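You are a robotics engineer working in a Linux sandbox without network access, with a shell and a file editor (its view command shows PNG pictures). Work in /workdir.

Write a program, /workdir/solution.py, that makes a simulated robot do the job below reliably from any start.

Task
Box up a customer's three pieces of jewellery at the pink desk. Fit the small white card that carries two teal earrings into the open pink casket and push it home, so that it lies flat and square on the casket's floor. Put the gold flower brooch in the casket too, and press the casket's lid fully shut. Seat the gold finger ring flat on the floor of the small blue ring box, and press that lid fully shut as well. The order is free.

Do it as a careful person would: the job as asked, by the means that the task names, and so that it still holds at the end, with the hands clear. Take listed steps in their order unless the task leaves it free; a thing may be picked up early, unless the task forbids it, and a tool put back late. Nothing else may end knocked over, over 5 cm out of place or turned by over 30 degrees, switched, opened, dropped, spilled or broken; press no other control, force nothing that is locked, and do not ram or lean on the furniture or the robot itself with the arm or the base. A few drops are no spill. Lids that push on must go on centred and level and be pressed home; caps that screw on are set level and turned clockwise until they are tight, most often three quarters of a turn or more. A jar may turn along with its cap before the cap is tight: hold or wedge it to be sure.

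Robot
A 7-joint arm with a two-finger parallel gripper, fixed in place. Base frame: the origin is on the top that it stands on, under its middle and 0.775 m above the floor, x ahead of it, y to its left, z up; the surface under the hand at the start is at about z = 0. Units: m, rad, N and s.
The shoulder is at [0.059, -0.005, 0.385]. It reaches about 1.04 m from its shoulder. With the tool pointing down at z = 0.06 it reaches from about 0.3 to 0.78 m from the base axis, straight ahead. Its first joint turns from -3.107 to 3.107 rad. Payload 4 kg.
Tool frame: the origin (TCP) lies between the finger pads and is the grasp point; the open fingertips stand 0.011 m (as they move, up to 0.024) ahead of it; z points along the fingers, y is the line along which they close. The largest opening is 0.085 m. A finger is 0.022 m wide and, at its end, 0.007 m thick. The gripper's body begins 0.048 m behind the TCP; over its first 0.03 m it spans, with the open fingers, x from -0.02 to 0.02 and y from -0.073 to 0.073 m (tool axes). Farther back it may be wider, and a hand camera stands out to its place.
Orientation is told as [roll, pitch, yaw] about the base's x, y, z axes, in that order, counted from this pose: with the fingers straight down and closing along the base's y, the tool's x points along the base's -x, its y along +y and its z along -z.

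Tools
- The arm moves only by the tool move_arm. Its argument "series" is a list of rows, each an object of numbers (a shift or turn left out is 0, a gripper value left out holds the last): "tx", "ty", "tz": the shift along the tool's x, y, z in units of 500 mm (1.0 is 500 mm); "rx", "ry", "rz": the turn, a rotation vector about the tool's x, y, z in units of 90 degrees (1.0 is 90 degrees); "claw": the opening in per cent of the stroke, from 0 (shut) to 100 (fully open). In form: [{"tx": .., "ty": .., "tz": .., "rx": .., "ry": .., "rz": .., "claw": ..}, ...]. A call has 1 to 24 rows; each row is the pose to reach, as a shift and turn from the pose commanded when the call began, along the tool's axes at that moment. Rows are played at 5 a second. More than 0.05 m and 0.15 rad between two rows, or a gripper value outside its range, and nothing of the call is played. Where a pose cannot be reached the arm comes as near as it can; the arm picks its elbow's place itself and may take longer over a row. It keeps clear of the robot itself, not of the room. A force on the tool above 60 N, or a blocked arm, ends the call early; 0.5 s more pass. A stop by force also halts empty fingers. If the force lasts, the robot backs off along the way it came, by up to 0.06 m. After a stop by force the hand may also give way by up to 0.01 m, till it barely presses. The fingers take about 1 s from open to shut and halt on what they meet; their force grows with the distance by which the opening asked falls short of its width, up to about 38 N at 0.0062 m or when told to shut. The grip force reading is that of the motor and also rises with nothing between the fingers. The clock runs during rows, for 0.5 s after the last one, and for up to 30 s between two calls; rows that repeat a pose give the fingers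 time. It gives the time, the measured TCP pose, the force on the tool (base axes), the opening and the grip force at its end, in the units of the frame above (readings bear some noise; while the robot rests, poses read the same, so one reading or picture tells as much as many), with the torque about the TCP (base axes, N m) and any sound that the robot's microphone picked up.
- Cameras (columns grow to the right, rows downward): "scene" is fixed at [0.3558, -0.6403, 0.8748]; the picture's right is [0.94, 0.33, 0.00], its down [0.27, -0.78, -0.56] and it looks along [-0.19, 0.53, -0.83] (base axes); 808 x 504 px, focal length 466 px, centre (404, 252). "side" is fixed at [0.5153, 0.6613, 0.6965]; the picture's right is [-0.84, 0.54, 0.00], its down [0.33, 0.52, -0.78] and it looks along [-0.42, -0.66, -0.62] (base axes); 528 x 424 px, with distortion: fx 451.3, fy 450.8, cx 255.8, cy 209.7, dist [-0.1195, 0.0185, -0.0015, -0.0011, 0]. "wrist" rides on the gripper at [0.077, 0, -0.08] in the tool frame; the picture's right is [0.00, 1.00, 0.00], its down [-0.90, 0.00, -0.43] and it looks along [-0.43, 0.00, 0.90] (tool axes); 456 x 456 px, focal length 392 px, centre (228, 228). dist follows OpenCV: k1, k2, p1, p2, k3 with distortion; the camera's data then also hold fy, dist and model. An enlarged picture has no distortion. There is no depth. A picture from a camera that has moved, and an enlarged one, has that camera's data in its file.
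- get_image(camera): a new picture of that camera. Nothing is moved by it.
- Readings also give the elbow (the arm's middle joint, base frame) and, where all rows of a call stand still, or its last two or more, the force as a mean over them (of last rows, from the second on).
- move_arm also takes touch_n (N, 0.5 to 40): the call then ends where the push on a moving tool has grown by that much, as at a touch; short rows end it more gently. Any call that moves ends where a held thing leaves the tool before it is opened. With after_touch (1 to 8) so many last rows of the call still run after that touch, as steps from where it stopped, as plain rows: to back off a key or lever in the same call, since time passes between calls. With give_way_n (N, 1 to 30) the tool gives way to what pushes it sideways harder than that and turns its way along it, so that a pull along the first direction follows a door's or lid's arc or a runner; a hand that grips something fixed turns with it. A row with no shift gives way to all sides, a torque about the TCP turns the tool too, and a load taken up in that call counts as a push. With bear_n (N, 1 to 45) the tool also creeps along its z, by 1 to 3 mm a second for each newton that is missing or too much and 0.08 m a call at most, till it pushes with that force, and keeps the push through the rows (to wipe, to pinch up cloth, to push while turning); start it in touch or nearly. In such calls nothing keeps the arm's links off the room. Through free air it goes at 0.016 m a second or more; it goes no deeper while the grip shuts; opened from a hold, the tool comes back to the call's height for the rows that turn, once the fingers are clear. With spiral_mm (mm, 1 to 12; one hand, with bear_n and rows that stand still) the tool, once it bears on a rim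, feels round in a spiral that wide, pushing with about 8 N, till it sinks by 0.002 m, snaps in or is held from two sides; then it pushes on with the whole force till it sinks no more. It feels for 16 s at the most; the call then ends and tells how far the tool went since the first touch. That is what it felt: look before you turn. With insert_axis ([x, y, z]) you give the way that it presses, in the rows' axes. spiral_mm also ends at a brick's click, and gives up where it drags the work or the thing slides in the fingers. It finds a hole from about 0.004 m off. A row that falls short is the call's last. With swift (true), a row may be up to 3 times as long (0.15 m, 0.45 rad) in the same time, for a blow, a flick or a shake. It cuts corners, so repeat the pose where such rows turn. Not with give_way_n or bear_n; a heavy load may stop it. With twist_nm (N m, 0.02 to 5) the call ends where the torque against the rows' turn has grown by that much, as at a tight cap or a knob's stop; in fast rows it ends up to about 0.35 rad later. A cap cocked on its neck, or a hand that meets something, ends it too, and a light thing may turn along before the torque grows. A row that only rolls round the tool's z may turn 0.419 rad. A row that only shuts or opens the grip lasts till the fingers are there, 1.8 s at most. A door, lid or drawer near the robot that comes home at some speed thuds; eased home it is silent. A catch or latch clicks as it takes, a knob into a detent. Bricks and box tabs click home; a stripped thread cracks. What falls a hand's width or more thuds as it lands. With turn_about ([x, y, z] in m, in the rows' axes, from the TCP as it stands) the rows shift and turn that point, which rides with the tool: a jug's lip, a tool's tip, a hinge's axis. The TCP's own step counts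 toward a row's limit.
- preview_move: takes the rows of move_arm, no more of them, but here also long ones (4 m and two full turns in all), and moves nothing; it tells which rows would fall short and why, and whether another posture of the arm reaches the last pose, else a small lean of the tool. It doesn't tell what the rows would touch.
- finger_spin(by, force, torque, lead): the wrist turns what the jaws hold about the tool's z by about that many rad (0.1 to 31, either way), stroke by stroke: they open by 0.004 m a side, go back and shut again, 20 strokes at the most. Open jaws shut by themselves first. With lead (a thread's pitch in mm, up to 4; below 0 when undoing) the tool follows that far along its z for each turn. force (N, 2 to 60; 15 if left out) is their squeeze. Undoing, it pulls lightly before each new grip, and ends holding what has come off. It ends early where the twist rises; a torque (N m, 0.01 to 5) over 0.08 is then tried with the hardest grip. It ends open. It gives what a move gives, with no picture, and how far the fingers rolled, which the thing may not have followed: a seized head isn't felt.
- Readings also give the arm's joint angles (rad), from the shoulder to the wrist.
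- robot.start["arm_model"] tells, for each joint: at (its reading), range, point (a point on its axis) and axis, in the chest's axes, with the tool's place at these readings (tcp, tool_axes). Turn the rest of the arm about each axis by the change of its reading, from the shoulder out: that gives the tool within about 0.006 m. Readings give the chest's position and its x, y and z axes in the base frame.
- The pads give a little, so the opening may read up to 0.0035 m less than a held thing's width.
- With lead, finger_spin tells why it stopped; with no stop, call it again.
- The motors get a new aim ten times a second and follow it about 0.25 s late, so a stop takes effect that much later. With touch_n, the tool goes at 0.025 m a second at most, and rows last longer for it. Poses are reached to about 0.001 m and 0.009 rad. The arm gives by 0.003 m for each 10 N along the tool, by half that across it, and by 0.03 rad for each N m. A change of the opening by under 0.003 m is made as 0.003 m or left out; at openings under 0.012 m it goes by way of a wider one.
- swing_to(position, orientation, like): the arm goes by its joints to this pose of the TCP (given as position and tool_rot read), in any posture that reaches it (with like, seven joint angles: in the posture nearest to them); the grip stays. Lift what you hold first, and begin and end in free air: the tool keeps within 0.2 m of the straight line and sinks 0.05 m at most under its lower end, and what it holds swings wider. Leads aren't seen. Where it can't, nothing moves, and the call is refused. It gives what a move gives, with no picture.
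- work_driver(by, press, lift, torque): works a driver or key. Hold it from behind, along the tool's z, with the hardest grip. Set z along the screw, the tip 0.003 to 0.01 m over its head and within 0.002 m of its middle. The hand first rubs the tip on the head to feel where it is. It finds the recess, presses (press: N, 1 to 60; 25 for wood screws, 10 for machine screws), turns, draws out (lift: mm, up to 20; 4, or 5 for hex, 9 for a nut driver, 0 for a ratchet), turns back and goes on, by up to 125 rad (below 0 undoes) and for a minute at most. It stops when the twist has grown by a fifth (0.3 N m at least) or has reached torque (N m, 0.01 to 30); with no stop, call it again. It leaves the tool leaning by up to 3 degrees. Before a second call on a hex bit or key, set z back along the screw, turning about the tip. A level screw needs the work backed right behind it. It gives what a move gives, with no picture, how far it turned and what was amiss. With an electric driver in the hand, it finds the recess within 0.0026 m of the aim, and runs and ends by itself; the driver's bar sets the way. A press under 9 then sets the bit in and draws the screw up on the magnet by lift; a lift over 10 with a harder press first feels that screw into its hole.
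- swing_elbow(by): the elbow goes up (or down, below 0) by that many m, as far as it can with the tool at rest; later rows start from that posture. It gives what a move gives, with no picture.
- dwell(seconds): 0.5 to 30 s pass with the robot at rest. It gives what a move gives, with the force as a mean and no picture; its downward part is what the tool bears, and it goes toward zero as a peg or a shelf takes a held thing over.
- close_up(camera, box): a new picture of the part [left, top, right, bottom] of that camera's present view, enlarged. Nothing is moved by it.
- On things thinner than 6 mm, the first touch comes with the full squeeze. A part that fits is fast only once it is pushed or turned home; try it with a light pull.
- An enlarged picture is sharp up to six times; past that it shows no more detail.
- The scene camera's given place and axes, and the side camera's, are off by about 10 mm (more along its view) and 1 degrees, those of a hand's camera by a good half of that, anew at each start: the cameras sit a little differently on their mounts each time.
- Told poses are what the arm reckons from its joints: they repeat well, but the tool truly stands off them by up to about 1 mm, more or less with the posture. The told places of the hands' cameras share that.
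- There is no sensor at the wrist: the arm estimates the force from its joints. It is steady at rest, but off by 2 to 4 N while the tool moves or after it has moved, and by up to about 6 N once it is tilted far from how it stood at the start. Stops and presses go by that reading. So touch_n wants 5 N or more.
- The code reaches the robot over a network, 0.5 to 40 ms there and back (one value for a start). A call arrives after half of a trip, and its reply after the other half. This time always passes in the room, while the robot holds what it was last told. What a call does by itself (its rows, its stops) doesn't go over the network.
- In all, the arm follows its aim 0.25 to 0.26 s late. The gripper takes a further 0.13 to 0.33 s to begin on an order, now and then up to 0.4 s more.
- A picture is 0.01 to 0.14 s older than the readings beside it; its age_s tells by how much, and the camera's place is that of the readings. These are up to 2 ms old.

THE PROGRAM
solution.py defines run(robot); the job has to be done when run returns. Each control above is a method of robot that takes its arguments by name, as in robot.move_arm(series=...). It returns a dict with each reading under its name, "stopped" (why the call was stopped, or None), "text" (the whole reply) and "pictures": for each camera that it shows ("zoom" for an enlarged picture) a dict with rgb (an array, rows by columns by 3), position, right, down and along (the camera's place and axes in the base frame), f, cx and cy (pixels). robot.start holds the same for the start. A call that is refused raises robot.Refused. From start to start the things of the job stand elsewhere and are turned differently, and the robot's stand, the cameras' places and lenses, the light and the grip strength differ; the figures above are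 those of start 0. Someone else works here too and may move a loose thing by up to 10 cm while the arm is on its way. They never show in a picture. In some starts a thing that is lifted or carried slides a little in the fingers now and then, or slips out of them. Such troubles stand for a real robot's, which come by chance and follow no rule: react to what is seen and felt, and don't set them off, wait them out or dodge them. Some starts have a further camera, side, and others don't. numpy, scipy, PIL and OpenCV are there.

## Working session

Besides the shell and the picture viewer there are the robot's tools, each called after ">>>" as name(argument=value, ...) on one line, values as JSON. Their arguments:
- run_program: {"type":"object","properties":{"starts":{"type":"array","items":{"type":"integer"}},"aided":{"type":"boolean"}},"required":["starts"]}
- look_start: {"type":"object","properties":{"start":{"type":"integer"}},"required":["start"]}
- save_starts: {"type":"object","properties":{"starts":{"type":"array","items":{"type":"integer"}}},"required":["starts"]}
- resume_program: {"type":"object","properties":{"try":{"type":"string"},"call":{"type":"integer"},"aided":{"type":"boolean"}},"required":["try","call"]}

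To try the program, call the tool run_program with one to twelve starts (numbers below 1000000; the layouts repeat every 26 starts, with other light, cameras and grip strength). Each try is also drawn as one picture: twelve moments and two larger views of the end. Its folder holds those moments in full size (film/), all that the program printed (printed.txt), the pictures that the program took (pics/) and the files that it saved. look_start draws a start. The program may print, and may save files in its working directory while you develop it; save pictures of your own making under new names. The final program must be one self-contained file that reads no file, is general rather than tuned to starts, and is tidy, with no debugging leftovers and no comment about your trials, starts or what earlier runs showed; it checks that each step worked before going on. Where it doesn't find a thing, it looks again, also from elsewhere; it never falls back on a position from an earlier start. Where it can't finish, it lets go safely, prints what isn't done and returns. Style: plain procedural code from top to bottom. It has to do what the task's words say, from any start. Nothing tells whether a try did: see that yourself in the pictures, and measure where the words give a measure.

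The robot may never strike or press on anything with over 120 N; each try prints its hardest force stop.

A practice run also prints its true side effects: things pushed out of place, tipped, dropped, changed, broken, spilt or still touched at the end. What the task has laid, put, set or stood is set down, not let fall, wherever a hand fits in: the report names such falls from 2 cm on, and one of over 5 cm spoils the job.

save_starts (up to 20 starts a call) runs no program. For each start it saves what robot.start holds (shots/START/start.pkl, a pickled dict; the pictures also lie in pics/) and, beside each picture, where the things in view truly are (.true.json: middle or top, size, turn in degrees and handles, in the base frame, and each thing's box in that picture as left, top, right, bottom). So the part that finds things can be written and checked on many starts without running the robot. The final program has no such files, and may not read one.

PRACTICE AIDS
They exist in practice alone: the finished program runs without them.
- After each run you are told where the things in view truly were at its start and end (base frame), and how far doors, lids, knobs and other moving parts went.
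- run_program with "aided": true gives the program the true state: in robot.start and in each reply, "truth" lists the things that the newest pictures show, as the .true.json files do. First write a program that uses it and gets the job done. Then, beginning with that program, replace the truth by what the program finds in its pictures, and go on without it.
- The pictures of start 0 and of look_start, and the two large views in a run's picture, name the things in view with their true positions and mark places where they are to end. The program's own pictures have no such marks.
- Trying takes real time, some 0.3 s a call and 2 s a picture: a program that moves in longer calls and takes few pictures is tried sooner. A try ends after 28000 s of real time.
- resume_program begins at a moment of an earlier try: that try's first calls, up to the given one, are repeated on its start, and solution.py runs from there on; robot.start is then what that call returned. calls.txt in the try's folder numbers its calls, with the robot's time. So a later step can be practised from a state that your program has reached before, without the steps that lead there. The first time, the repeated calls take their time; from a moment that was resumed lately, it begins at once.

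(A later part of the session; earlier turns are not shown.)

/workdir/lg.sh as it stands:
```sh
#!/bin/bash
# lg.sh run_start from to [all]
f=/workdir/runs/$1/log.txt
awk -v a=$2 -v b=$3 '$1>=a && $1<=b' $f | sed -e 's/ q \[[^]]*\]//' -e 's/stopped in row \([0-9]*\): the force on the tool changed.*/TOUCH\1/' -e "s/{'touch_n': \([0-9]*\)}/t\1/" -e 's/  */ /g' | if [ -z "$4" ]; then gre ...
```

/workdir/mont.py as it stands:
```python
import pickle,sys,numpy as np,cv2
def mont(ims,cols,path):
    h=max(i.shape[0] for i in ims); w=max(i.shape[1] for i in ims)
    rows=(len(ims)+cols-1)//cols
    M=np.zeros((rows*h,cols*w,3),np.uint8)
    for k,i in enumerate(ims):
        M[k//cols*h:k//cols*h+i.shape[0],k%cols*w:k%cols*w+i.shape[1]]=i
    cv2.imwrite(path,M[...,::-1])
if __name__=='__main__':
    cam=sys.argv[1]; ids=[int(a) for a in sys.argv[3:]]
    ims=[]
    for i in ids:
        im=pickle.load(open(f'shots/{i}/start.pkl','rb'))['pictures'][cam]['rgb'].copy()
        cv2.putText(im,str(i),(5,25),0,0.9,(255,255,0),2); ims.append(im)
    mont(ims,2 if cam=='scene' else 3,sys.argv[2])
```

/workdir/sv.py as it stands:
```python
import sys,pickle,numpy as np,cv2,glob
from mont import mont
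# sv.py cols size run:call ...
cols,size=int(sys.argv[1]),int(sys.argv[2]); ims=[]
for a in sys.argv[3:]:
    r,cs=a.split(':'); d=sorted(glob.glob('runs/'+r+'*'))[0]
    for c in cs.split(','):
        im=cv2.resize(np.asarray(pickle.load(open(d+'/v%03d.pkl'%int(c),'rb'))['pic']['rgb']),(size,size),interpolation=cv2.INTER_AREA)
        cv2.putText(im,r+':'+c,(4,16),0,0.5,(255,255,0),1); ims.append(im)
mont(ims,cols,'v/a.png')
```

```bash
cd /workdir && python3 sv.py 3 440 041_start1:213,221,225,227 041_start20:210,243 2>&1 | tail -3; ls runs/041_start1/v2[0-3]* runs/041_start20/v2[0-4]*
```

```text
    im=cv2.resize(np.asarray(pickle.load(open(d+'/v%03d.pkl'%int(c),'rb'))['pic']['rgb']),(size,size),interpolation=cv2.INTER_AREA)
                                         ~~~~^^^^^^^^^^^^^^^^^^^^^^^^^^^^
FileNotFoundError: [Errno 2] No such file or directory: 'runs/041_start1/v221.pkl'
runs/041_start1/v213.pkl
runs/041_start1/v214.pkl
runs/041_start1/v216.pkl
runs/041_start1/v218.pkl
runs/041_start1/v220.pkl
runs/041_start1/v222.pkl
runs/041_start1/v226.pkl
runs/041_start1/v228.pkl
runs/041_start1/v230.pkl
runs/041_start1/v231.pkl
runs/041_start1/v233.pkl
runs/041_start1/v236.pkl
runs/041_start1/v239.pkl
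runs/041_start20/v210.pkl
runs/041_start20/v211.pkl
runs/041_start20/v216.pkl
runs/041_start20/v223.pkl
runs/041_start20/v229.pkl
runs/041_start20/v234.pkl
runs/041_start20/v243.pkl
runs/041_start20/v244.pkl
runs/041_start20/v247.pkl
runs/041_start20/v248.pkl
```

```bash
cd /workdir && python3 sv.py 3 440 041_start1:214,222,226,228 041_start20:210,243 2>&1 | tail -3
```

```text
(no output)
```

View /workdir/v/a.png

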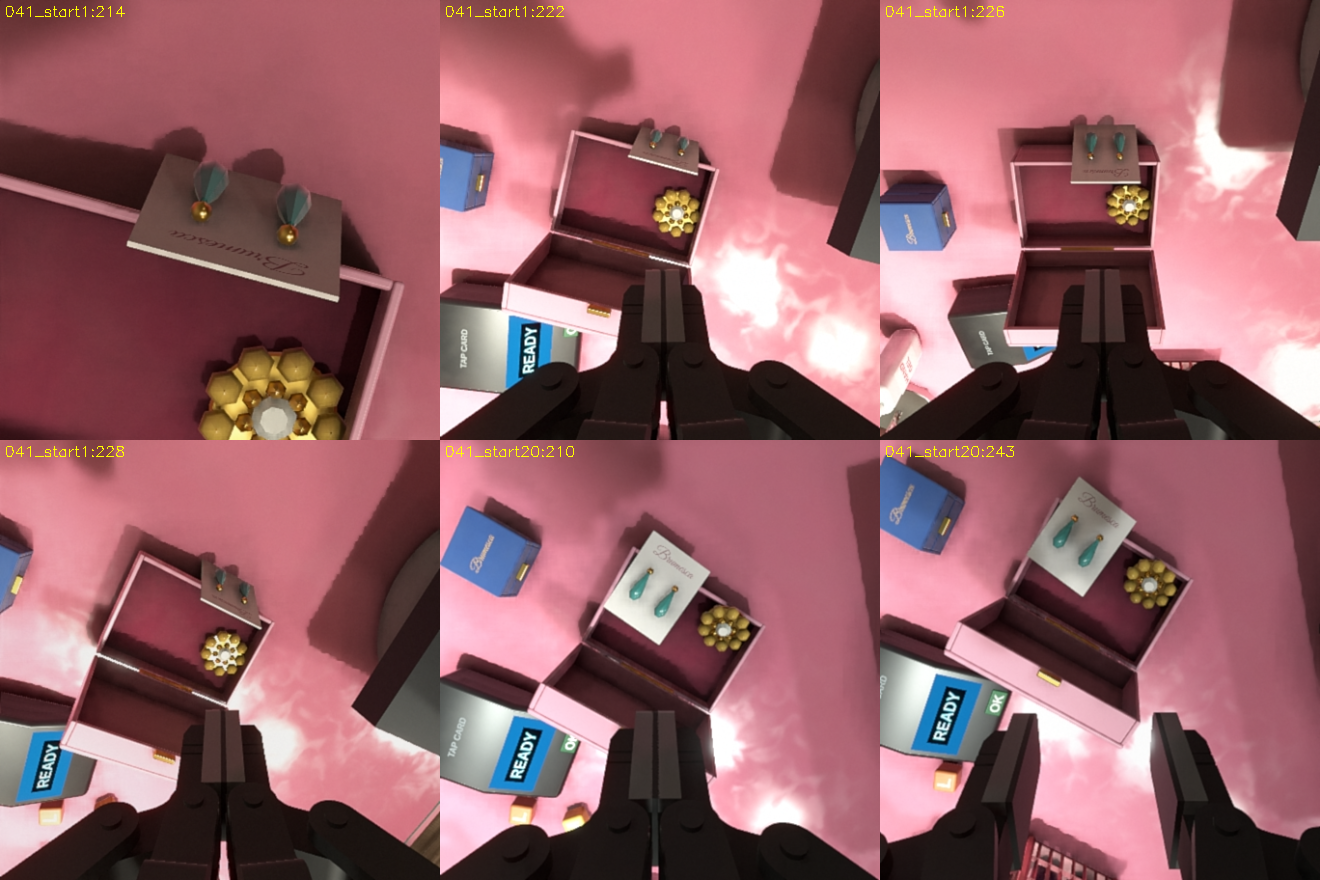

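```bash
cd /workdir && cat src/b_see.py src/c_map.py; cat cc.py
```

```text
# ------------------------------------------------------------------------------------ seeing

def make_view(picture, blocks, cast):
    """A picture with its camera's data, its colour cast, and the blocks that hide parts of it."""
    return Record(rgb=np.array(picture['rgb'], np.uint8), cast=cast, blocks=blocks, peaks={},
                  eye=np.array(picture['position']), focal=picture['f'],
                  axes=np.array([picture['right'], picture['down'], picture['along']]).T,
                  centre=np.array([picture['cx'], picture['cy']]) - 0.5)


def shades_of(view):
    """Each pixel's brightness, redness and blueness on a logarithmic scale, without the cast."""
    red, green, blue = np.log(cv2.GaussianBlur(view.rgb.astype(np.float32), (0, 0), 0.7) + 6).transpose(2, 0, 1)
    return np.dstack([green, red - green, blue - green]) - view.cast


def colours_of(view):
    """How much each pixel is of each colour."""
    light, red, blue = np.ascontiguousarray(shades_of(view).transpose(2, 0, 1))
    gold = ramp(-blue, 0.05, 0.45) * ramp(red, -0.1, 0.05)
    return {
        'gold': gold,
        'wine or gold': np.maximum(ramp(red, 0.45, 0.65) * ramp(blue, -0.1, 0.0), gold),
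        'teal': ramp(-red, 0.1, 0.5) * ramp(blue, 0.35, 0.15),
        'blue': ramp(blue, 0.1, 0.3) * ramp(red, 0.1, -0.1),
        'pale': ramp(abs(red), 0.35, 0.2) * ramp(abs(blue + 0.05), 0.45, 0.25),
        'light': light,
        'warm': -blue,
        'brass': -blue - 0.5 * light,
    }


def colour_cast(views):
    """How far the light and the camera put the desk, the commonest pink thing, off its own tint."""
    pixels = np.vstack([np.dstack([shades_of(view) + view.cast, view.rgb[..., 0]])[::4, ::4].reshape(-1, 4)
                        for view in views])
    pink = pixels[(pixels[:, 1] > 0.1) & (pixels[:, 2] > -0.1) & (pixels[:, 3] > 80) & (pixels[:, 3] < 245)]
    if len(pink) < 100:
        return np.zeros(3, np.float32)
    desk = pink[pink[:, 1] > np.percentile(pink[:, 1], 75) - 0.17]
    return (np.median(desk[:, :3], 0) - DESK_TINT).astype(np.float32)


def project(view, points):
    local = (points - view.eye) @ view.axes
    return local[..., :2] / np.maximum(local[..., 2:], 1e-3) * view.focal + view.centre


def in_picture(view, points, border=2):
    pixels = project(view, points)
    return ((pixels > border) & (pixels < np.array(view.rgb.shape[1::-1]) - 1 - border)).all(-1)


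def sample(image, pixels):
    pixels = pixels.astype(np.float32)
    return cv2.remap(image, pixels[..., 0], pixels[..., 1], cv2.INTER_LINEAR)


def from_above(view, image, corner, cell, size, z):
    """The image laid on the level z, as a square array indexed by x and y from the corner."""
    plane = np.array([[0, cell, corner[0]], [cell, 0, corner[1]], [0, 0, z]])
    plane[:, 2] -= view.eye
    camera = np.array([[view.focal, 0, view.centre[0]], [0, view.focal, view.centre[1]], [0, 0, 1]])
    warp = camera @ view.axes.T @ plane
    laid = cv2.warpPerspective(image, warp, (size, size), flags=cv2.INTER_LINEAR | cv2.WARP_INVERSE_MAP)
    steps = np.arange(size, dtype=np.float32)
    return laid * (warp[2, 0] * steps + warp[2, 1] * steps[:, None] + warp[2, 2] > 0)


def calibrate(views, opening):
    """The wrist camera's shift and turn on its mount, from the fingers' outline on the desk."""
    redness = np.max([view.rgb[..., 0] * np.exp(-view.cast[1]) - view.rgb[..., 1] for view in views], 0)
    desk = cv2.GaussianBlur(redness, (0, 0), 0.7) > 0.55 * np.median(redness)
    distance = ndimage.distance_transform_edt(desk) - ndimage.distance_transform_edt(~desk)
    distance = cv2.GaussianBlur(distance - 0.5 * np.sign(distance), (0, 0), 1.0)
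    inner, tip = opening / 2, fingertip(opening)
    outline = np.vstack([
        lattice([PAD_HALF], inner + np.linspace(0.001, 0.005, 6), [tip - 0.0039]),
        lattice(np.linspace(-0.004, 0.004, 6), [inner], [tip]),
        lattice([-PAD_HALF], [inner], tip - np.linspace(0.007, 0.022, 8)),
        lattice([PAD_HALF], [inner + PAD_THICK], tip - np.linspace(0.0045, 0.0065, 2))])
    outline = np.vstack([outline, outline * [1, -1, 1]])

    def misfit(fix):
        lens = Record(eye=LENS + fix[:3], axes=Rotation.from_rotvec(fix[3:]).as_matrix() @ LENS_AXES,
                      focal=views[0].focal, centre=views[0].centre)
        off = ndimage.map_coordinates(distance, project(lens, outline).T[::-1], order=1, mode='nearest')
        return np.r_[off / 1.5, fix[:3] @ LENS_AXES / [0.004, 0.004, 0.008], fix[3:] / 0.006]

    fix = np.zeros(6)
    for scale in (10, 3, 1):
        fix = least_squares(misfit, fix, loss='soft_l1', f_scale=scale, x_scale=0.001).x
    if np.mean(misfit(fix) ** 2) > 0.8:
        raise Trouble('the fingers did not stand out against the desk')
    return fix


def correct(view, fix):
    """Move a wrist view's camera to where the calibration puts it."""
    tool = view.axes @ LENS_AXES.T
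    view.eye = view.eye + tool @ fix[:3]
    view.axes = tool @ Rotation.from_rotvec(fix[3:]).as_matrix() @ LENS_AXES
    return view


def marks(name):
    """What a thing looks like: tests, each a colour, a constant and weighted sets of points.

    A test comes to about 1 on the thing and to 0 or less elsewhere.
    """
    arcs = [(k * np.pi / 3, (k + 1) * np.pi / 3) for k in range(6)]
    if name == 'ring':
        band, hole, outside = (circle(radius, 0.004) for radius in (0.0095, 0.003, 0.014))
        tests = [('brass', 0, (2.6, circle(0.0095, 0.004, 4, *arc)), (-1.3, circle(0.014, 0.004, 4, *arc)),
                  (-1.3, circle(0.004, 0.004, 4, *arc))) for arc in arcs]
        tests += [('warm', 0, (6, band), (-6, outside)), ('warm', 1.2, (6, outside), (-6, hole)),
                  ('light', 1.1, (2.5, outside), (-2.5, hole)), ('gold', 1.2, (-1.5, outside))]
        return tests + [('gold', 1.5, (5, outside), (-5, np.roll(outside, k, 0)[[0, 1, 8, 9]])) for k in (0, 2, 4, 6)]
    if name == 'brooch':
        tests = [('gold', 0, (1.1, circle(0.0165, 0.005, 6, *arc)), (-1.1, circle(0.023, 0.005, 6, *arc)))
                 for arc in arcs]
        return tests + [('gold', 0, (1.2, circle(0.010, 0.007)))]
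    if name == 'card':
        drops = [lattice(np.linspace(-0.013, 0.001, 5), [y], [0.005]) for y in (-0.0107, 0.0107)]
        studs = lattice([0.0105], [-0.0107, 0.0107], [0.003])
        tests = [('teal', 0, (1.1, drop), (-1.1, drop + [0, y, 0])) for drop in drops for y in (-0.009, 0.009)]
        tests.append(('gold', 0, (1.7, studs), (-1.7, studs - [0.03, 0, 0])))
        return tests + [('pale', 0, (1.0, side(PIECES[name].half - 0.004, 0.001, k))) for k in range(4)]
    box = BOXES[name]
    hinge, lid_axes = lid_frame(box, LID_OPEN - np.linspace(0, 0.01 / box.half[0] / 2, 5))
    clasp = hinge + np.vstack([lid_axes @ [-2 * box.half[0] - 0.002, y, 0.003] for y in (-0.003, 0.003)])
    beside = np.vstack([clasp + [0, y, 0] for y in (-0.018, 0.018)])
    tests = [('gold', 0, (4.5, clasp), (-4.5, beside))]
    for k in (1, 2, 3):
        rim = side(box.half - WALL / 2, box.rim, k)
        if name == 'ring box':
            tests.append(('blue', 0, (1.3, rim), (-1.3, side(box.half + 0.012, box.rim, k))))
        else:
            within, lining = (side(box.half - steps * WALL, box.rim, k) for steps in (3, 6))
            tests += [('light', 0, (1.6, rim), (-1.6, within)), ('wine or gold', 0, (1.1, lining))]
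    if name == 'ring box':
        lining = lattice([-0.013, -0.004], [-0.013, 0, 0.013], [box.floor])
        return tests + [('pale', 0, (1.0, lining)), ('blue', 0, (1.6, beside))]
    front = hinge + lattice([-2 * box.half[0]], np.linspace(-0.045, 0.045, 10), [0.012]) @ lid_axes[1].T
    return tests + [('wine or gold', 1.4, (-2.5, front))]


def scan(view, name, centre, reach, base=0.0, cell=0.002):
    """The poses within reach of the centre that best fit a thing's marks, as (score, pose), best first."""
    tests, colours = marks(name), colours_of(view)
    border = int(0.085 / cell)
    count = 2 * int(reach / cell) + 1
    corner = np.asarray(centre[:2]) - cell * (count // 2 + border)
    blur = max(0.3, 0.4 * cell * view.focal / (view.eye[2] - base))
    layers = {}

    def mean(colour, points, direction):
        key = colour, points[0, 2]
        if key not in layers:
            image = cv2.GaussianBlur(colours[colour], (0, 0), blur)
            layers[key] = from_above(view, image, corner, cell, count + 2 * border, base + key[1])
        shifts = np.round(placed(points, (0, 0, direction))[:, :2] / cell).astype(int) + border
        return sum(layers[key][i:i + count, j:j + count] for i, j in shifts) / len(shifts)

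    scores, directions = np.zeros((2, count, count))
    is_round = name in PIECES and PIECES[name].round
    for direction in [0.0] if is_round else np.radians(np.arange(0, 360, 5)):
        total = 0
        for colour, constant, *terms in tests:
            value = constant + sum(weight * mean(colour, points, direction) for weight, points in terms)
            total = total + 1 / np.maximum(value, 0.03)
        directions[len(tests) / total > scores] = direction
        scores = np.maximum(scores, len(tests) / total)
    whole = from_above(view, np.ones_like(colours['pale']), corner + cell * border, cell, count, base)
    scores *= ndimage.minimum_filter(whole, int(0.03 / cell), mode='nearest') > 0.9
    peaks = []
    for _ in range(3):
        index = np.unravel_index(scores.argmax(), scores.shape)
        peaks.append((scores[index], np.r_[corner + cell * (border + np.array(index)), directions[index]]))
        cv2.circle(scores, (int(index[1]), int(index[0])), int(0.03 / cell), 0, -1)
    return peaks


def outline(name):
    """Points on a thing's level edges and the outward direction at each."""
    box = BOXES.get(name)
    if name == 'card':
        rectangles = [(PIECES[name].half, 0.001)]
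    elif name == 'ring box':
        rectangles = [(box.half, box.rim), (box.half, 0.0)]
    else:
        rectangles = [(box.half, box.rim), (box.half - WALL, box.rim), (box.half - WALL, box.floor)]
    points = [side(half, z, k, 14, 1 - 0.004 / max(half)) for half, z in rectangles for k in range(4)]
    normals = [np.tile(circle(1, 0, 4)[k], (14, 1)) for _ in rectangles for k in range(4)]
    return np.vstack(points), np.vstack(normals)


def fit_edges(view, name, pose, blocks, base=0.0, spread=(0.002, 0.002, 0.04)):
    """Settle a pose on the edges that can be seen, with some play in size; also gives their crispness (0 to 1)."""
    points, normals = outline(name)
    points = points + [0, 0, base]
    seen = np.ones(len(points), bool)
    image = shades_of(view) if name == 'casket' else colours_of(view)['pale' if name == 'card' else 'blue']
    if name == 'ring box':
        # Its silhouette is the foot of the walls that face the camera and the rim of the others.
        facing = ((view.eye - placed(points, pose)) * placed(normals, pose * [0, 0, 1])).sum(1) > 0
        seen = facing == (points[:, 2] == 0)
    if name in BOXES:
        seen &= (normals[:, 0] < 0.5) | (points[:, 2] == BOXES[name].floor)
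    for shift in (-0.0005, 0.0005):
        where = placed(points + [0, 0, 0.0008] + shift * normals, pose)
        seen &= in_picture(view, where, 12) & ~hidden(where, view.eye, blocks)
    if seen.sum() < 14:
        return pose, 0.0
    points, normals = points[seen], normals[seen]
    pixel = (view.eye[2] - base) / view.focal
    random = np.random.default_rng(0)
    guess, cover = np.r_[pose, 1.0], np.diag(np.square([*spread, 0.015]))
    for gap in np.geomspace(0.0014, max(0.0004, pixel), 10):
        blurred = cv2.GaussianBlur(image, (0, 0), 0.6 * gap / pixel)
        trials = random.multivariate_normal(guess, cover, 600)
        sized = points * np.c_[trials[:, 3], trials[:, 3], np.ones(len(trials))][:, None]
        inner, outer = [sample(blurred, project(view, placed(sized + shift * normals, trials[:, :3])))
                        for shift in (-gap, gap)]
        contrast = np.linalg.norm(inner - outer, axis=-1) if image.ndim == 3 else inner - outer
        crisp = np.tanh(contrast / 0.4).mean(1)
        doubt = 20 * (trials[:, 3] - 1) ** 2 + 15 * np.linalg.norm(trials[:, :2] - pose[:2], axis=1)
        best = trials[np.argsort(doubt - crisp)[:30]]
        guess, cover = best.mean(0), 0.75 * np.cov(best.T) + 0.25 * cover
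    return guess[:3], crisp.max()


# -------------------------------------------------------------------------------- free space

def bare_desk(job, view):
    """The pixels that show smooth pink desk, rather than clutter, a box or the robot."""
    shades = shades_of(view)
    light, red, blue = (cv2.GaussianBlur(shades, (0, 0), 0.8) - DESK_TINT).transpose(2, 0, 1)
    grain = cv2.blur(abs(shades[..., 0] - cv2.GaussianBlur(shades[..., 0], (0, 0), 2)), (5, 5))
    rich = red > np.where(view.rgb[..., 0] > 248, -0.3, -0.13)
    bare = rich & (red < 0.25) & (abs(blue + 0.02) < 0.1) & (light > -1.5) & (grain < 0.04)
    rows, columns = bare.shape
    pixels = lattice(np.arange(1.5, rows, 4), np.arange(1.5, columns, 4))[:, ::-1]
    rays = np.c_[(pixels - view.centre) / view.focal, np.ones(len(pixels))] @ view.axes.T
    ground = view.eye - rays * view.eye[2] / np.minimum(rays[:, 2:], -0.2)
    covered = hidden(ground, view.eye, solids(job) + view.blocks) | (rays[:, 2] > -0.2)
    covered = cv2.dilate(covered.reshape(-1, len(np.arange(1.5, columns, 4))).astype(np.uint8), None)
    bare &= cv2.resize(covered, (columns, rows)) == 0
    return cv2.morphologyEx(bare.astype(np.float32), cv2.MORPH_OPEN, np.ones((5, 5), np.uint8))


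def carve(job, view):
    """Lower the map wherever this view looks through to the bare desk."""
    bare = bare_desk(job, view)
    for z in np.arange(0, min(MAP_TOP, view.eye[2] - 0.05), 0.006):
        through = from_above(view, bare, (-MAP_HALF, -MAP_HALF), CELL, MAP_SIZE, z) > 0.9
        job.carved[through & (job.carved > z)] = z


def recarve(job):
    job.carved = np.full((MAP_SIZE, MAP_SIZE), MAP_TOP, np.float32)
    for view in job.views:
        carve(job, view)


def cells_of(points):
    index = np.clip(np.round((points[..., :2] + MAP_HALF) / CELL).astype(int), 0, MAP_SIZE - 1)
    return index[..., 0], index[..., 1]


def bare_share(job, centre, radius):
    """How much of a circle on the desk has been seen bare."""
    return np.mean(job.carved[cells_of(circle(radius, 0, 24)[:, :2] + centre[:2])] == 0)


def disc(radius):
    """The map's cells within this radius, as a kernel."""
    return cv2.getStructuringElement(cv2.MORPH_ELLIPSE, (2 * round(radius / CELL) + 1,) * 2)


def update_heights(job):
    """The desk's extent, and the clutter's greatest height within each of MAP_RADII of each cell."""
    bare = cv2.morphologyEx((job.carved == 0).astype(np.uint8), cv2.MORPH_OPEN, np.ones((4, 4), np.uint8))
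    parts = ndimage.label(cv2.dilate(bare, np.ones((5, 5), np.uint8)))[0] * bare
    largest = parts == np.bincount(parts[parts > 0]).argmax()
    corners = cv2.boxPoints(cv2.minAreaRect(cv2.findNonZero(largest.astype(np.uint8))))
    job.desk = cv2.fillConvexPoly(np.zeros_like(bare), corners.round().astype(np.int32), 1) > 0
    # The desk's edge is curved, so what is unseen along it counts only as part of something farther in.
    within = cv2.erode(job.desk.astype(np.uint8), disc(EDGE_BAND))
    clutter = np.minimum(job.carved, cv2.dilate(job.carved * within, disc(EDGE_BAND + 2 * CELL)))
    # What has not been seen is taller far away, and empty only off the desk's edge by the arm or by a piece.
    steps = CELL * np.arange(MAP_SIZE) - MAP_HALF
    far = np.hypot(steps[:, None] - ARM_AXIS[0], steps - ARM_AXIS[1]) > 0.55
    for _, pose in (job.last_seen[name] for name in PIECES if name in job.last_seen):
        far &= job.desk | (np.hypot(steps[:, None] - pose[0], steps - pose[1]) > 0.2)
    heights = np.where(job.desk, clutter, far * job.carved) * (1 + 0.5 * far.astype(np.float32))
    known = [((*STAND[0][0][:2], 0), np.add(STAND[0][1][:2], 0.008))]
    for name, pose in job.poses.items():
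        if name in BOXES:
            behind = 0.4 * BOXES[name].half[0] + BOXES[name].lid
            middle = placed(np.array([[behind / 2, 0, 0]]), pose)[0]
            known.append(((*middle[:2], pose[2]), BOXES[name].half + [behind / 2 + 0.008, 0.008]))
        else:
            known.append((pose, PIECES[name].half + 0.008))
    for pose, (x, y) in known:
        corners = placed(np.array([[x, y, 0], [-x, y, 0], [-x, -y, 0], [x, -y, 0]]), pose)
        cv2.fillConvexPoly(heights, np.stack(cells_of(corners)[::-1], -1).astype(np.int32), 0)
    heights = cv2.morphologyEx(heights, cv2.MORPH_OPEN, np.ones((3, 3), np.uint8))
    job.heights = [cv2.dilate(heights, disc(radius)) for radius in MAP_RADII]


def rim_of(name):
    """Points round a piece, in its own frame."""
    piece = PIECES[name]
    return circle(piece.half[0], 0, 12) if piece.round else lattice(*[[-1, 0, 1]] * 2, [0]) * [*piece.half, 0]


def held_corners(held):
    """Points round the piece in the fingers, in the tool frame."""
    level = placed(rim_of(held.name), (0, 0, held.turned)) + held.offset
    return level @ held.lean


def hand_shape(opening, held=None):
    """Points on the outside of the hand in the tool frame, each followed by the margin it wants."""
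    inner, tip = opening / 2, fingertip(opening)
    knuckle = np.array([0.061, -0.0635]) + opening / STROKE * np.array([0.007, -0.0235])
    finger = np.array([[PAD_HALF, inner, tip, 0.003],
                       [PAD_HALF, inner + PAD_THICK, tip, 0.003],
                       [PAD_HALF, inner + PAD_THICK, tip - 0.0062, 0.003],
                       [0.0075, inner + 0.0135, tip - 0.0062, 0.003],
                       [0.0075, inner + 0.0135, tip - 0.034, 0.004],
                       [0.0135, inner + 0.031, tip - 0.048, 0.008],
                       [0.0135, *knuckle, 0.010],
                       [0.0195, 0.0375, -0.1, 0.010]])
    profile = np.vstack([finger[:3], *[np.linspace(a, b, 3, endpoint=False) for a, b in zip(finger[3:], finger[4:])],
                         np.linspace(finger[2], [PAD_HALF, inner + PAD_THICK, tip - 0.0375, 0.004], 4)[1:],
                         np.linspace([0.0195, inner + 0.007, tip - 0.04, 0.006], [0.0195, 0.013, -0.078, 0.01], 3)])
    parts = [profile * [x, y, 1, 1] for x in (-1, 0, 1) for y in (-1, 1)]
    bulky = [circle(0.0375, z, 12) for z in (-0.078, -0.105, -0.13)]
    bulky += [circle(0.046, z, 12) for z in (-0.155, -0.19, -0.23, -0.27)]
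    bulky.append(LENS + lattice([-0.021, 0, 0.021], [-0.021, 0, 0.021], [-0.025, 0.005]) @ LENS_AXES.T)
    bulky.append(lattice([0.08], [-0.045, 0, 0.045], [-0.15, -0.2]))
    bulky.append(lattice([-0.05, -0.063], [-0.019, 0, 0.019], [-0.083, -0.12]))
    parts += [np.c_[points, np.full(len(points), 0.012)] for points in bulky]
    if held:
        corners = held_corners(held)
        parts.append(np.c_[corners, np.full(len(corners), 0.003)])
    return np.vstack(parts)


def hand_blocks(job):
    """What the fingers and the piece in them hide from the wrist camera, as (centre, axes, half size)."""
    inner, tip = job.opening / 2, fingertip(job.opening)
    finger = [((0, inner + 0.0032, tip - 0.019), (0.0115, 0.004, 0.0195)),
              ((0, inner + 0.008, tip - 0.025), (0.008, 0.007, 0.0195)),
              ((0, inner + 0.018, tip - 0.058), (0.02, 0.018, 0.022))]
    blocks = [(job.tcp + job.tool @ np.multiply(centre, [1, sign, 1]), job.tool, np.array(half))
              for centre, half in finger for sign in (-1, 1)]
    if job.held:
        base, pose = held_pose(job)
        half = np.r_[PIECES[job.held.name].half + 0.003, 0.0003]
        blocks.append((np.r_[pose[:2], base], turn('z', pose[2]), half))
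    return blocks


def crowding(job, tcps, tools, shape, room=0.0, without=None):
    """How far the hand intrudes on its margins at each pose: 0 is clear, 1 is touching."""
    points = (tcps[..., None, :] + shape[:, :3] @ np.swapaxes(tools, -1, -2)).astype(np.float32)
    cells = cells_of(points)
    gap = np.full(points.shape[:-1], 1.0)
    for radius, heights in zip(MAP_RADII, job.heights):
        top = heights[cells]
        gap = np.minimum(gap, np.where(top > 0, np.hypot(radius, np.maximum(points[..., 2] - top, 0)), 1))
    margins = shape[:, 3] + room
    for centre, axes, half in solids(job, without):
        bounds = abs(axes) @ half + margins.max()
        near = np.all([abs(points[..., k] - centre[k]) < bounds[k] for k in range(3)], 0)
        beyond = abs((points[near] - centre) @ axes) - half
        distance = np.linalg.norm(np.maximum(beyond, 0), axis=1) + np.minimum(beyond.max(1), 0)
        gap[near] = np.minimum(gap[near], distance)
    intrusion = np.maximum(1 - gap / margins, 0) ** 2
    return intrusion.max(-1) + 5 * intrusion.mean(-1)


import sys,pickle,glob,numpy as np,cv2,time,core
from core import *
from mont import mont
def load(run,c):
    d=pickle.load(open('runs/%s/v%03d.pkl'%(run,c),'rb'))
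    cast=d.get('cast'); cast=np.zeros(3,np.float32) if cast is None else cast
    return d,correct(make_view(d['pic'],d['blocks'],cast),d['fix'])
if __name__=='__main__':
    run,name,first,last=sys.argv[1],sys.argv[2],int(sys.argv[3]),int(sys.argv[4])
    m=pickle.load(open('runs/%s/map.pkl'%run,'rb'))
    cs=sorted(int(f.split('/v')[-1][:-4]) for f in glob.glob('runs/%s/v*.pkl'%run))
    d0,_=load(run,[c for c in cs if c>=first][0])
    job=Record(poses=d0['poses'],lids=d0['lids'],last_seen=d0['last_seen'],desk=m['desk'],heights=m['heights'])
    tgt=np.r_[job.last_seen[name][1][:2],0.02]; vs=[]
    for c in cs:
        if first<=c<=last:
            d,v=load(run,c)
            if d['kind']=='get_image' and in_picture(v,tgt[None],60)[0] and all(np.linalg.norm(v.eye-w.eye)>0.07 for w in vs) and np.linalg.norm(v.eye[:2]-tgt[:2])<0.15:
                vs.append(v); print(c,v.eye.round(3),[t for t in d['truth'] or [] if name in t['name'] and 'box' not in t['name']][:1] and [(t.get('centre'),t.get('tilt')) for t in d['truth'] if name in t['name'] and 'box' not in t['name']])
                if len(vs)==3: break
    it=iter(vs); job.views=[]
    def la(job,*a):
        v=next(it,None)
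        if v: job.views.append(v)
        return v is not None
    core.look_at=la
    t=time.time(); allp=colour_cloud(job,name,vs); r=sight_askew(job,name); s,a=np.linalg.eigh(np.cov(r[:,:2].T))
    print(time.time()-t,len(allp),len(r),r.mean(0).round(4),np.sqrt(s).round(4),a[:,0].round(2),'z range',np.percentile(r[:,2],[5,50,95]))
    ims=[]
    for v in vs:
        im=v.rgb.copy(); c=project(v,tgt[None])[0].astype(int); ims.append(cv2.resize(im[max(c[1]-110,0):c[1]+110,max(c[0]-110,0):c[0]+110],(330,330)))
    im=vs[0].rgb.copy(); c=project(vs[0],tgt[None])[0].astype(int)
    for p in project(vs[0],allp).astype(int): im[p[1],p[0]]=(0,255,0)
    ims.append(cv2.resize(im[max(c[1]-110,0):c[1]+110,max(c[0]-110,0):c[0]+110],(330,330),interpolation=0))
    cv2.imwrite('v/cc%s.png'%sys.argv[5],np.hstack(ims)[...,::-1])
```

```bash
cd /workdir && ./lg.sh 041_start20 385 460 a | cut -c1-200 | grep -v 'preview' | head -90
```

```text
385 463.9 move 20 [ 0.1866 -0.1967 0.2206] w 0.0347 F [-0.8 1.6 0.2] 
386 466.2 swin 0 {'by': 0.3} [ 0.1865 -0.1958 0.2202] w 0.0347 F [ 0.8 1.4 -0.3] 
387 467.0 move 1 [ 0.1985 -0.1884 0.2006] w 0.0347 F [1.4 0.8 0.7] 
389 467.0 scan casket score 0.71 [ 0.281 -0.0943 3.8397] err [ -2. 4.7 175. ] z0.024
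389 467.0 edges casket crisp 0.69 moved [ 1.9 -4.1 5.1] err [ -0.2 0.6 -179.9] z0.024
389 467.0 edges casket crisp 0.57 moved [-3.9 0.1 0.4] err [-0.6 -1.1 0.3] z0.024
389 467.0 >> pick card
389 467.0 choose 14.62 own 1.55 crowd [0. 2.17] head 40 pitch 0 roll -0 r 0.271 az -28 tw 68
391 468.2 move 1 [ 0.1862 -0.1955 0.22 ] w 0.0347 F [0.8 1.3 0.8] 
392 470.3 move 8 [ 0.3001 -0.1278 0.2206] w 0.0347 F [-2. 0.6 0.6] 
393 472.2 move 7 [ 0.2991 -0.1279 0.115 ] w 0.0347 F [-0.5 -0.3 1.1] 
394 472.2 scan card score 1.06 [ 0.281 -0.1415 3.8397] err [-5. -5.5 1. ] z0.045
394 472.2 edges card crisp 0.93 moved [ 0.2 3.3 -1.3] err [-4.8 -2.2 -0.3] z0.045
394 472.2 choose 7.20 own 2.60 crowd [0. 0.76] head 37 pitch -35 roll 2 r 0.380 az -5 tw 42
396 473.4 move 2 [ 0.2983 -0.1286 0.1564] w 0.0347 F [-1. -0.8 -0.4] 
397 475.3 move 7 [ 0.3533 -0.0889 0.1566] w 0.0347 F [ 0.5 0.3 -0.4] 
398 476.0 move 1 [ 0.3517 -0.0897 0.1563] w 0.0347 F [0.9 0.9 0.1] 
399 477.3 move 4 [ 0.3224 -0.109 0.1057] w 0.0347 F [ 1.4 1.4 -2.2] 
400 477.3 scan card score 0.03 [ 0.2842 -0.1182 0.5236] err [ -2.8 17.8 171. ] z0.045
401 477.3 >> find card
401 477.3 choose 0.06 own 0.00 crowd [0.] head 45 pitch 15 roll -0 r 0.265 az -61 tw 106
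402 478.8 move 4 [ 0.3889 -0.0643 0.2205] w 0.0347 F [ 0.2 -0.7 -3.7] 
403 481.6 move 11 [ 0.2439 -0.1762 0.2572] w 0.0347 F [-1.3 0.6 -0.7] 
404 482.4 move 1 [ 0.2431 -0.1763 0.2574] w 0.0347 F [-1.1 1.2 -1.1] 
406 482.4 scan card score 1.08 [ 0.2892 -0.1342 3.8397] err [2.2 1.8 1. ] z0.045
406 482.4 edges card crisp 0.94 moved [-2. -1.3 -0.8] err [0.3 0.5 0.2] z0.045
406 482.4 choose 6.98 own 1.84 crowd [0. 0.85] head 40 pitch -20 roll -2 r 0.310 az -10 tw 49
408 484.6 move 7 [ 0.335 -0.0865 0.22 ] w 0.0347 F [-0.2 -0.1 -1.2] 
409 486.8 move 8 [ 0.3077 -0.1141 0.1136] w 0.0347 F [ 1.2 1.3 -2.2] 
410 486.8 scan card score 0.06 [ 0.2703 -0.1495 4.1015] err [-16.7 -13.5 16. ] z0.045
410 486.8 scan card score 0.05 [ 0.2613 -0.1595 0.1745] err [-25.7 -23.5 151. ] z0.045
411 486.8 >> find card
411 486.8 choose 0.05 own 0.00 crowd [0.] head 45 pitch 15 roll -0 r 0.266 az -60 tw 105
412 488.3 move 4 [ 0.3347 -0.085 0.2204] w 0.0347 F [ 0.3 -1.6 -2.4] 
413 489.0 move 1 [ 0.3339 -0.0861 0.2201] w 0.0347 F [ 0.6 -1.5 -2.5] 
414 491.0 move 7 [ 0.2498 -0.1742 0.257 ] w 0.0347 F [-0.6 1.6 -0.5] 
416 491.0 scan card score 1.07 [ 0.2883 -0.1345 3.8397] err [1.3 1.5 1. ] z0.045
416 491.0 edges card crisp 0.95 moved [-1.7 -1.1 -0.9] err [-0.4 0.4 0.1] z0.045
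416 491.0 choose 5.72 own 1.39 crowd [0. 0.71] head 39 pitch -15 roll -0 r 0.305 az -15 tw 55
418 493.1 move 6 [ 0.3265 -0.1028 0.22 ] w 0.0347 F [-0.1 -0.3 -0.7] 
419 493.8 move 1 [ 0.3266 -0.1028 0.2201] w 0.0347 F [ 0.2 -0.7 -1.2] 
420 495.7 move 7 [ 0.3039 -0.1212 0.1137] w 0.0347 F [-1. 1.2 -1.4] 
421 495.7 scan card score 0.83 [ 0.2736 -0.1466 3.6652] err [-13.4 -10.6 -9. ] z0.045
421 495.7 scan card score 0.30 [ 0.2646 -0.1536 3.8397] err [-22.4 -17.6 1. ] z0.045
422 496.5 move 1 [ 0.3052 -0.1215 0.1152] w 0.0347 F [-1. 0.9 -1.8] 
423 499.5 move 12 t8 [ 0.2957 -0.1279 0.067 ] w 0.0347 F [1. 1.3 0.8] TOUCH12
424 501.2 move 5 t8 [ 0.2955 -0.1282 0.0669] w 0.0347 F [1.3 1.3 0.8] TOUCH5
425 501.9 move 1 [ 0.2916 -0.1316 0.0683] w 0.0347 F [ 0.6 0.9 -2.8] 
426 503.2 move 1 [ 0.2916 -0.1315 0.0683] w 0.0301 F [ 0.6 0.8 -2.5] 
427 504.5 move 4 [ 0.2976 -0.127 0.0983] w 0.0301 F [-0.5 -0.7 -2.8] 
427 504.5 >> place card
427 504.5 choose 0.00 own 0.00 crowd [0. 0. 0.] head 45 pitch -15 roll -0 r 0.302 az -10 tw 55
428 504.5 way [ 0.3 -0.125 0.112] [ 0.372 -0.057 0.112] [ 0.372 -0.027 0.112] [ 0.307 -0.102 0.112] [ 0.301 -0.107 0.082]
429 505.6 move 1 [ 0.3009 -0.1246 0.1123] w 0.0301 F [ 1.2 -1. -2.6] 
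430 506.9 move 4 [ 0.3715 -0.0567 0.1109] w 0.0301 F [ 0.1 0.9 -1.2] 
431 507.9 move 2 [ 0.3717 -0.0268 0.112 ] w 0.0301 F [-0.1 0.3 -0.4] 
432 509.2 move 4 [ 0.3066 -0.1018 0.1123] w 0.0301 F [-1.2 2.2 -0.5] 
433 510.1 move 2 [ 0.3009 -0.1065 0.0811] w 0.0301 F [ 1.4 2.5 -1.2] 
434 510.1 edges card crisp 0.81 moved [ 1. 0.4 -0.5] err [ 2.1 0.2 -0.5] z0.058
435 510.1 edges casket crisp 0.29 moved [-5. 3.9 -5.9] err [-52.2 -13.5 143.2] z0.024
436 510.1 >> find casket
436 510.1 choose 0.05 own 0.00 crowd [0.] head 60 pitch 9 roll -0 r 0.257 az -50 tw 110
436 510.1 way [ 0.301 -0.106 0.081] [ 0.301 -0.106 0.081] [ 0.251 -0.153 0.269] [ 0.251 -0.153 0.269] [ 0.251 -0.153 0.269]
437 512.7 move 8 [ 0.251 -0.1532 0.2697] w 0.0301 F [ 1.1 -0.9 -0.6] 
439 512.7 scan casket score 0.54 [ 0.3178 -0.1114 1.7453] err [-12.2 -30.4 24. ] z0.024
439 512.7 edges casket crisp 0.18 moved [ -0. 0.1 -12.4] err [-47.2 -17.3 136.7] z0.024
439 512.7 choose 0.20 own 0.18 crowd [0.] head 60 pitch -1 roll -0 r 0.257 az -20 tw 80
439 512.7 way [ 0.251 -0.153 0.27 ] [ 0.245 -0.146 0.27 ] [ 0.29 -0.087 0.276] [ 0.3 -0.09 0.276] [ 0.3 -0.09 0.276]
440 514.8 move 1 [ 0.2451 -0.1469 0.2692] w 0.0301 F [ 1.1 -1.2 -0.1] 
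441 516.0 move 3 [ 0.2908 -0.0864 0.2764] w 0.0301 F [ 0. 1.5 -0.2] 
442 516.8 move 1 [ 0.2997 -0.0907 0.2754] w 0.0301 F [ 0.7 -0.1 -0.9] 
444 516.8 scan casket score 1.42 [ 0.33 -0.0798 1.309 ] err [ 0. 1.2 -1. ] z0.024
444 516.8 edges casket crisp 0.76 moved [-0. -0.3 1. ] err [-0. 0.9 -0. ] z0.024
444 516.8 edges casket crisp 0.17 moved [ 0.2 0.1 -8.2] err [-47. -17.3 140.8] z0.024
444 516.8 choose 0.13 own 0.00 crowd [0. 0. 0.] head 256 pitch -15 roll -0 r 0.317 az -32 tw -71
445 516.8 way [ 0.3 -0.091 0.275] [ 0.3 -0.091 0.275] [ 0.347 -0.094 0.097] [ 0.347 -0.094 0.097] [ 0.348 -0.09 0.082]
446 524.8 move 24 [ 0.3188 -0.0894 0.1973] w 0.0301 F [0.1 0.6 0. ] 
447 530.1 move 24 [ 0.3389 -0.0925 0.119 ] w 0.0301 F [-3.4 1.1 -0.7] 
448 532.0 move 7 [ 0.347 -0.0946 0.0969] w 0.0301 F [ 0.7 0.9 -0.2] 
449 532.7 move 1 [ 0.3476 -0.0892 0.0812] w 0.0301 F [-1.9 0.5 0.7] 
450 532.7 edges card crisp 0.83 moved [ 1.4 1. -0.3] err [ 1.7 0.4 -0.6] z0.058
451 532.7 edges casket crisp 0.75 moved [ 1.9 -0.7 -0.1] err [ 1.9 0.2 -0.1] z0.024
452 533.6 move 1 [ 0.3484 -0.0926 0.0828] w 0.0301 F [-1.8 2. 0.3] 
453 535.5 move 7 t7 [ 0.3478 -0.0918 0.0574] w 0.0301 F [-0.9 0.6 0.2] 
454 538.0 move 11 t6 [ 0.3486 -0.0915 0.0524] w 0.0301 F [-0.3 0.2 0.6] TOUCH10
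455 539.2 dwel 0 {'seconds': 0.6} [ 0.3483 -0.0928 0.0525] w 0.0301 F [0. 0. 0.] 
456 539.9 move 1 [ 0.3482 -0.0929 0.0545] w 0.0301 F [-0.7 -0.1 -1.2] 
457 541.2 move 4 [ 0.3404 -0.0902 0.0543] w 0.0301 F [ 0.5 -0.4 0.8] 
458 543.5 move 12 t15 [ 0.341 -0.0904 0.0523] w 0.0301 F [0.1 0.3 2.4] TOUCH9
459 544.6 dwel 0 {'seconds': 0.6} [ 0.3411 -0.0907 0.0525] w 0.0301 F [0.1 0.2 2.3] 
```

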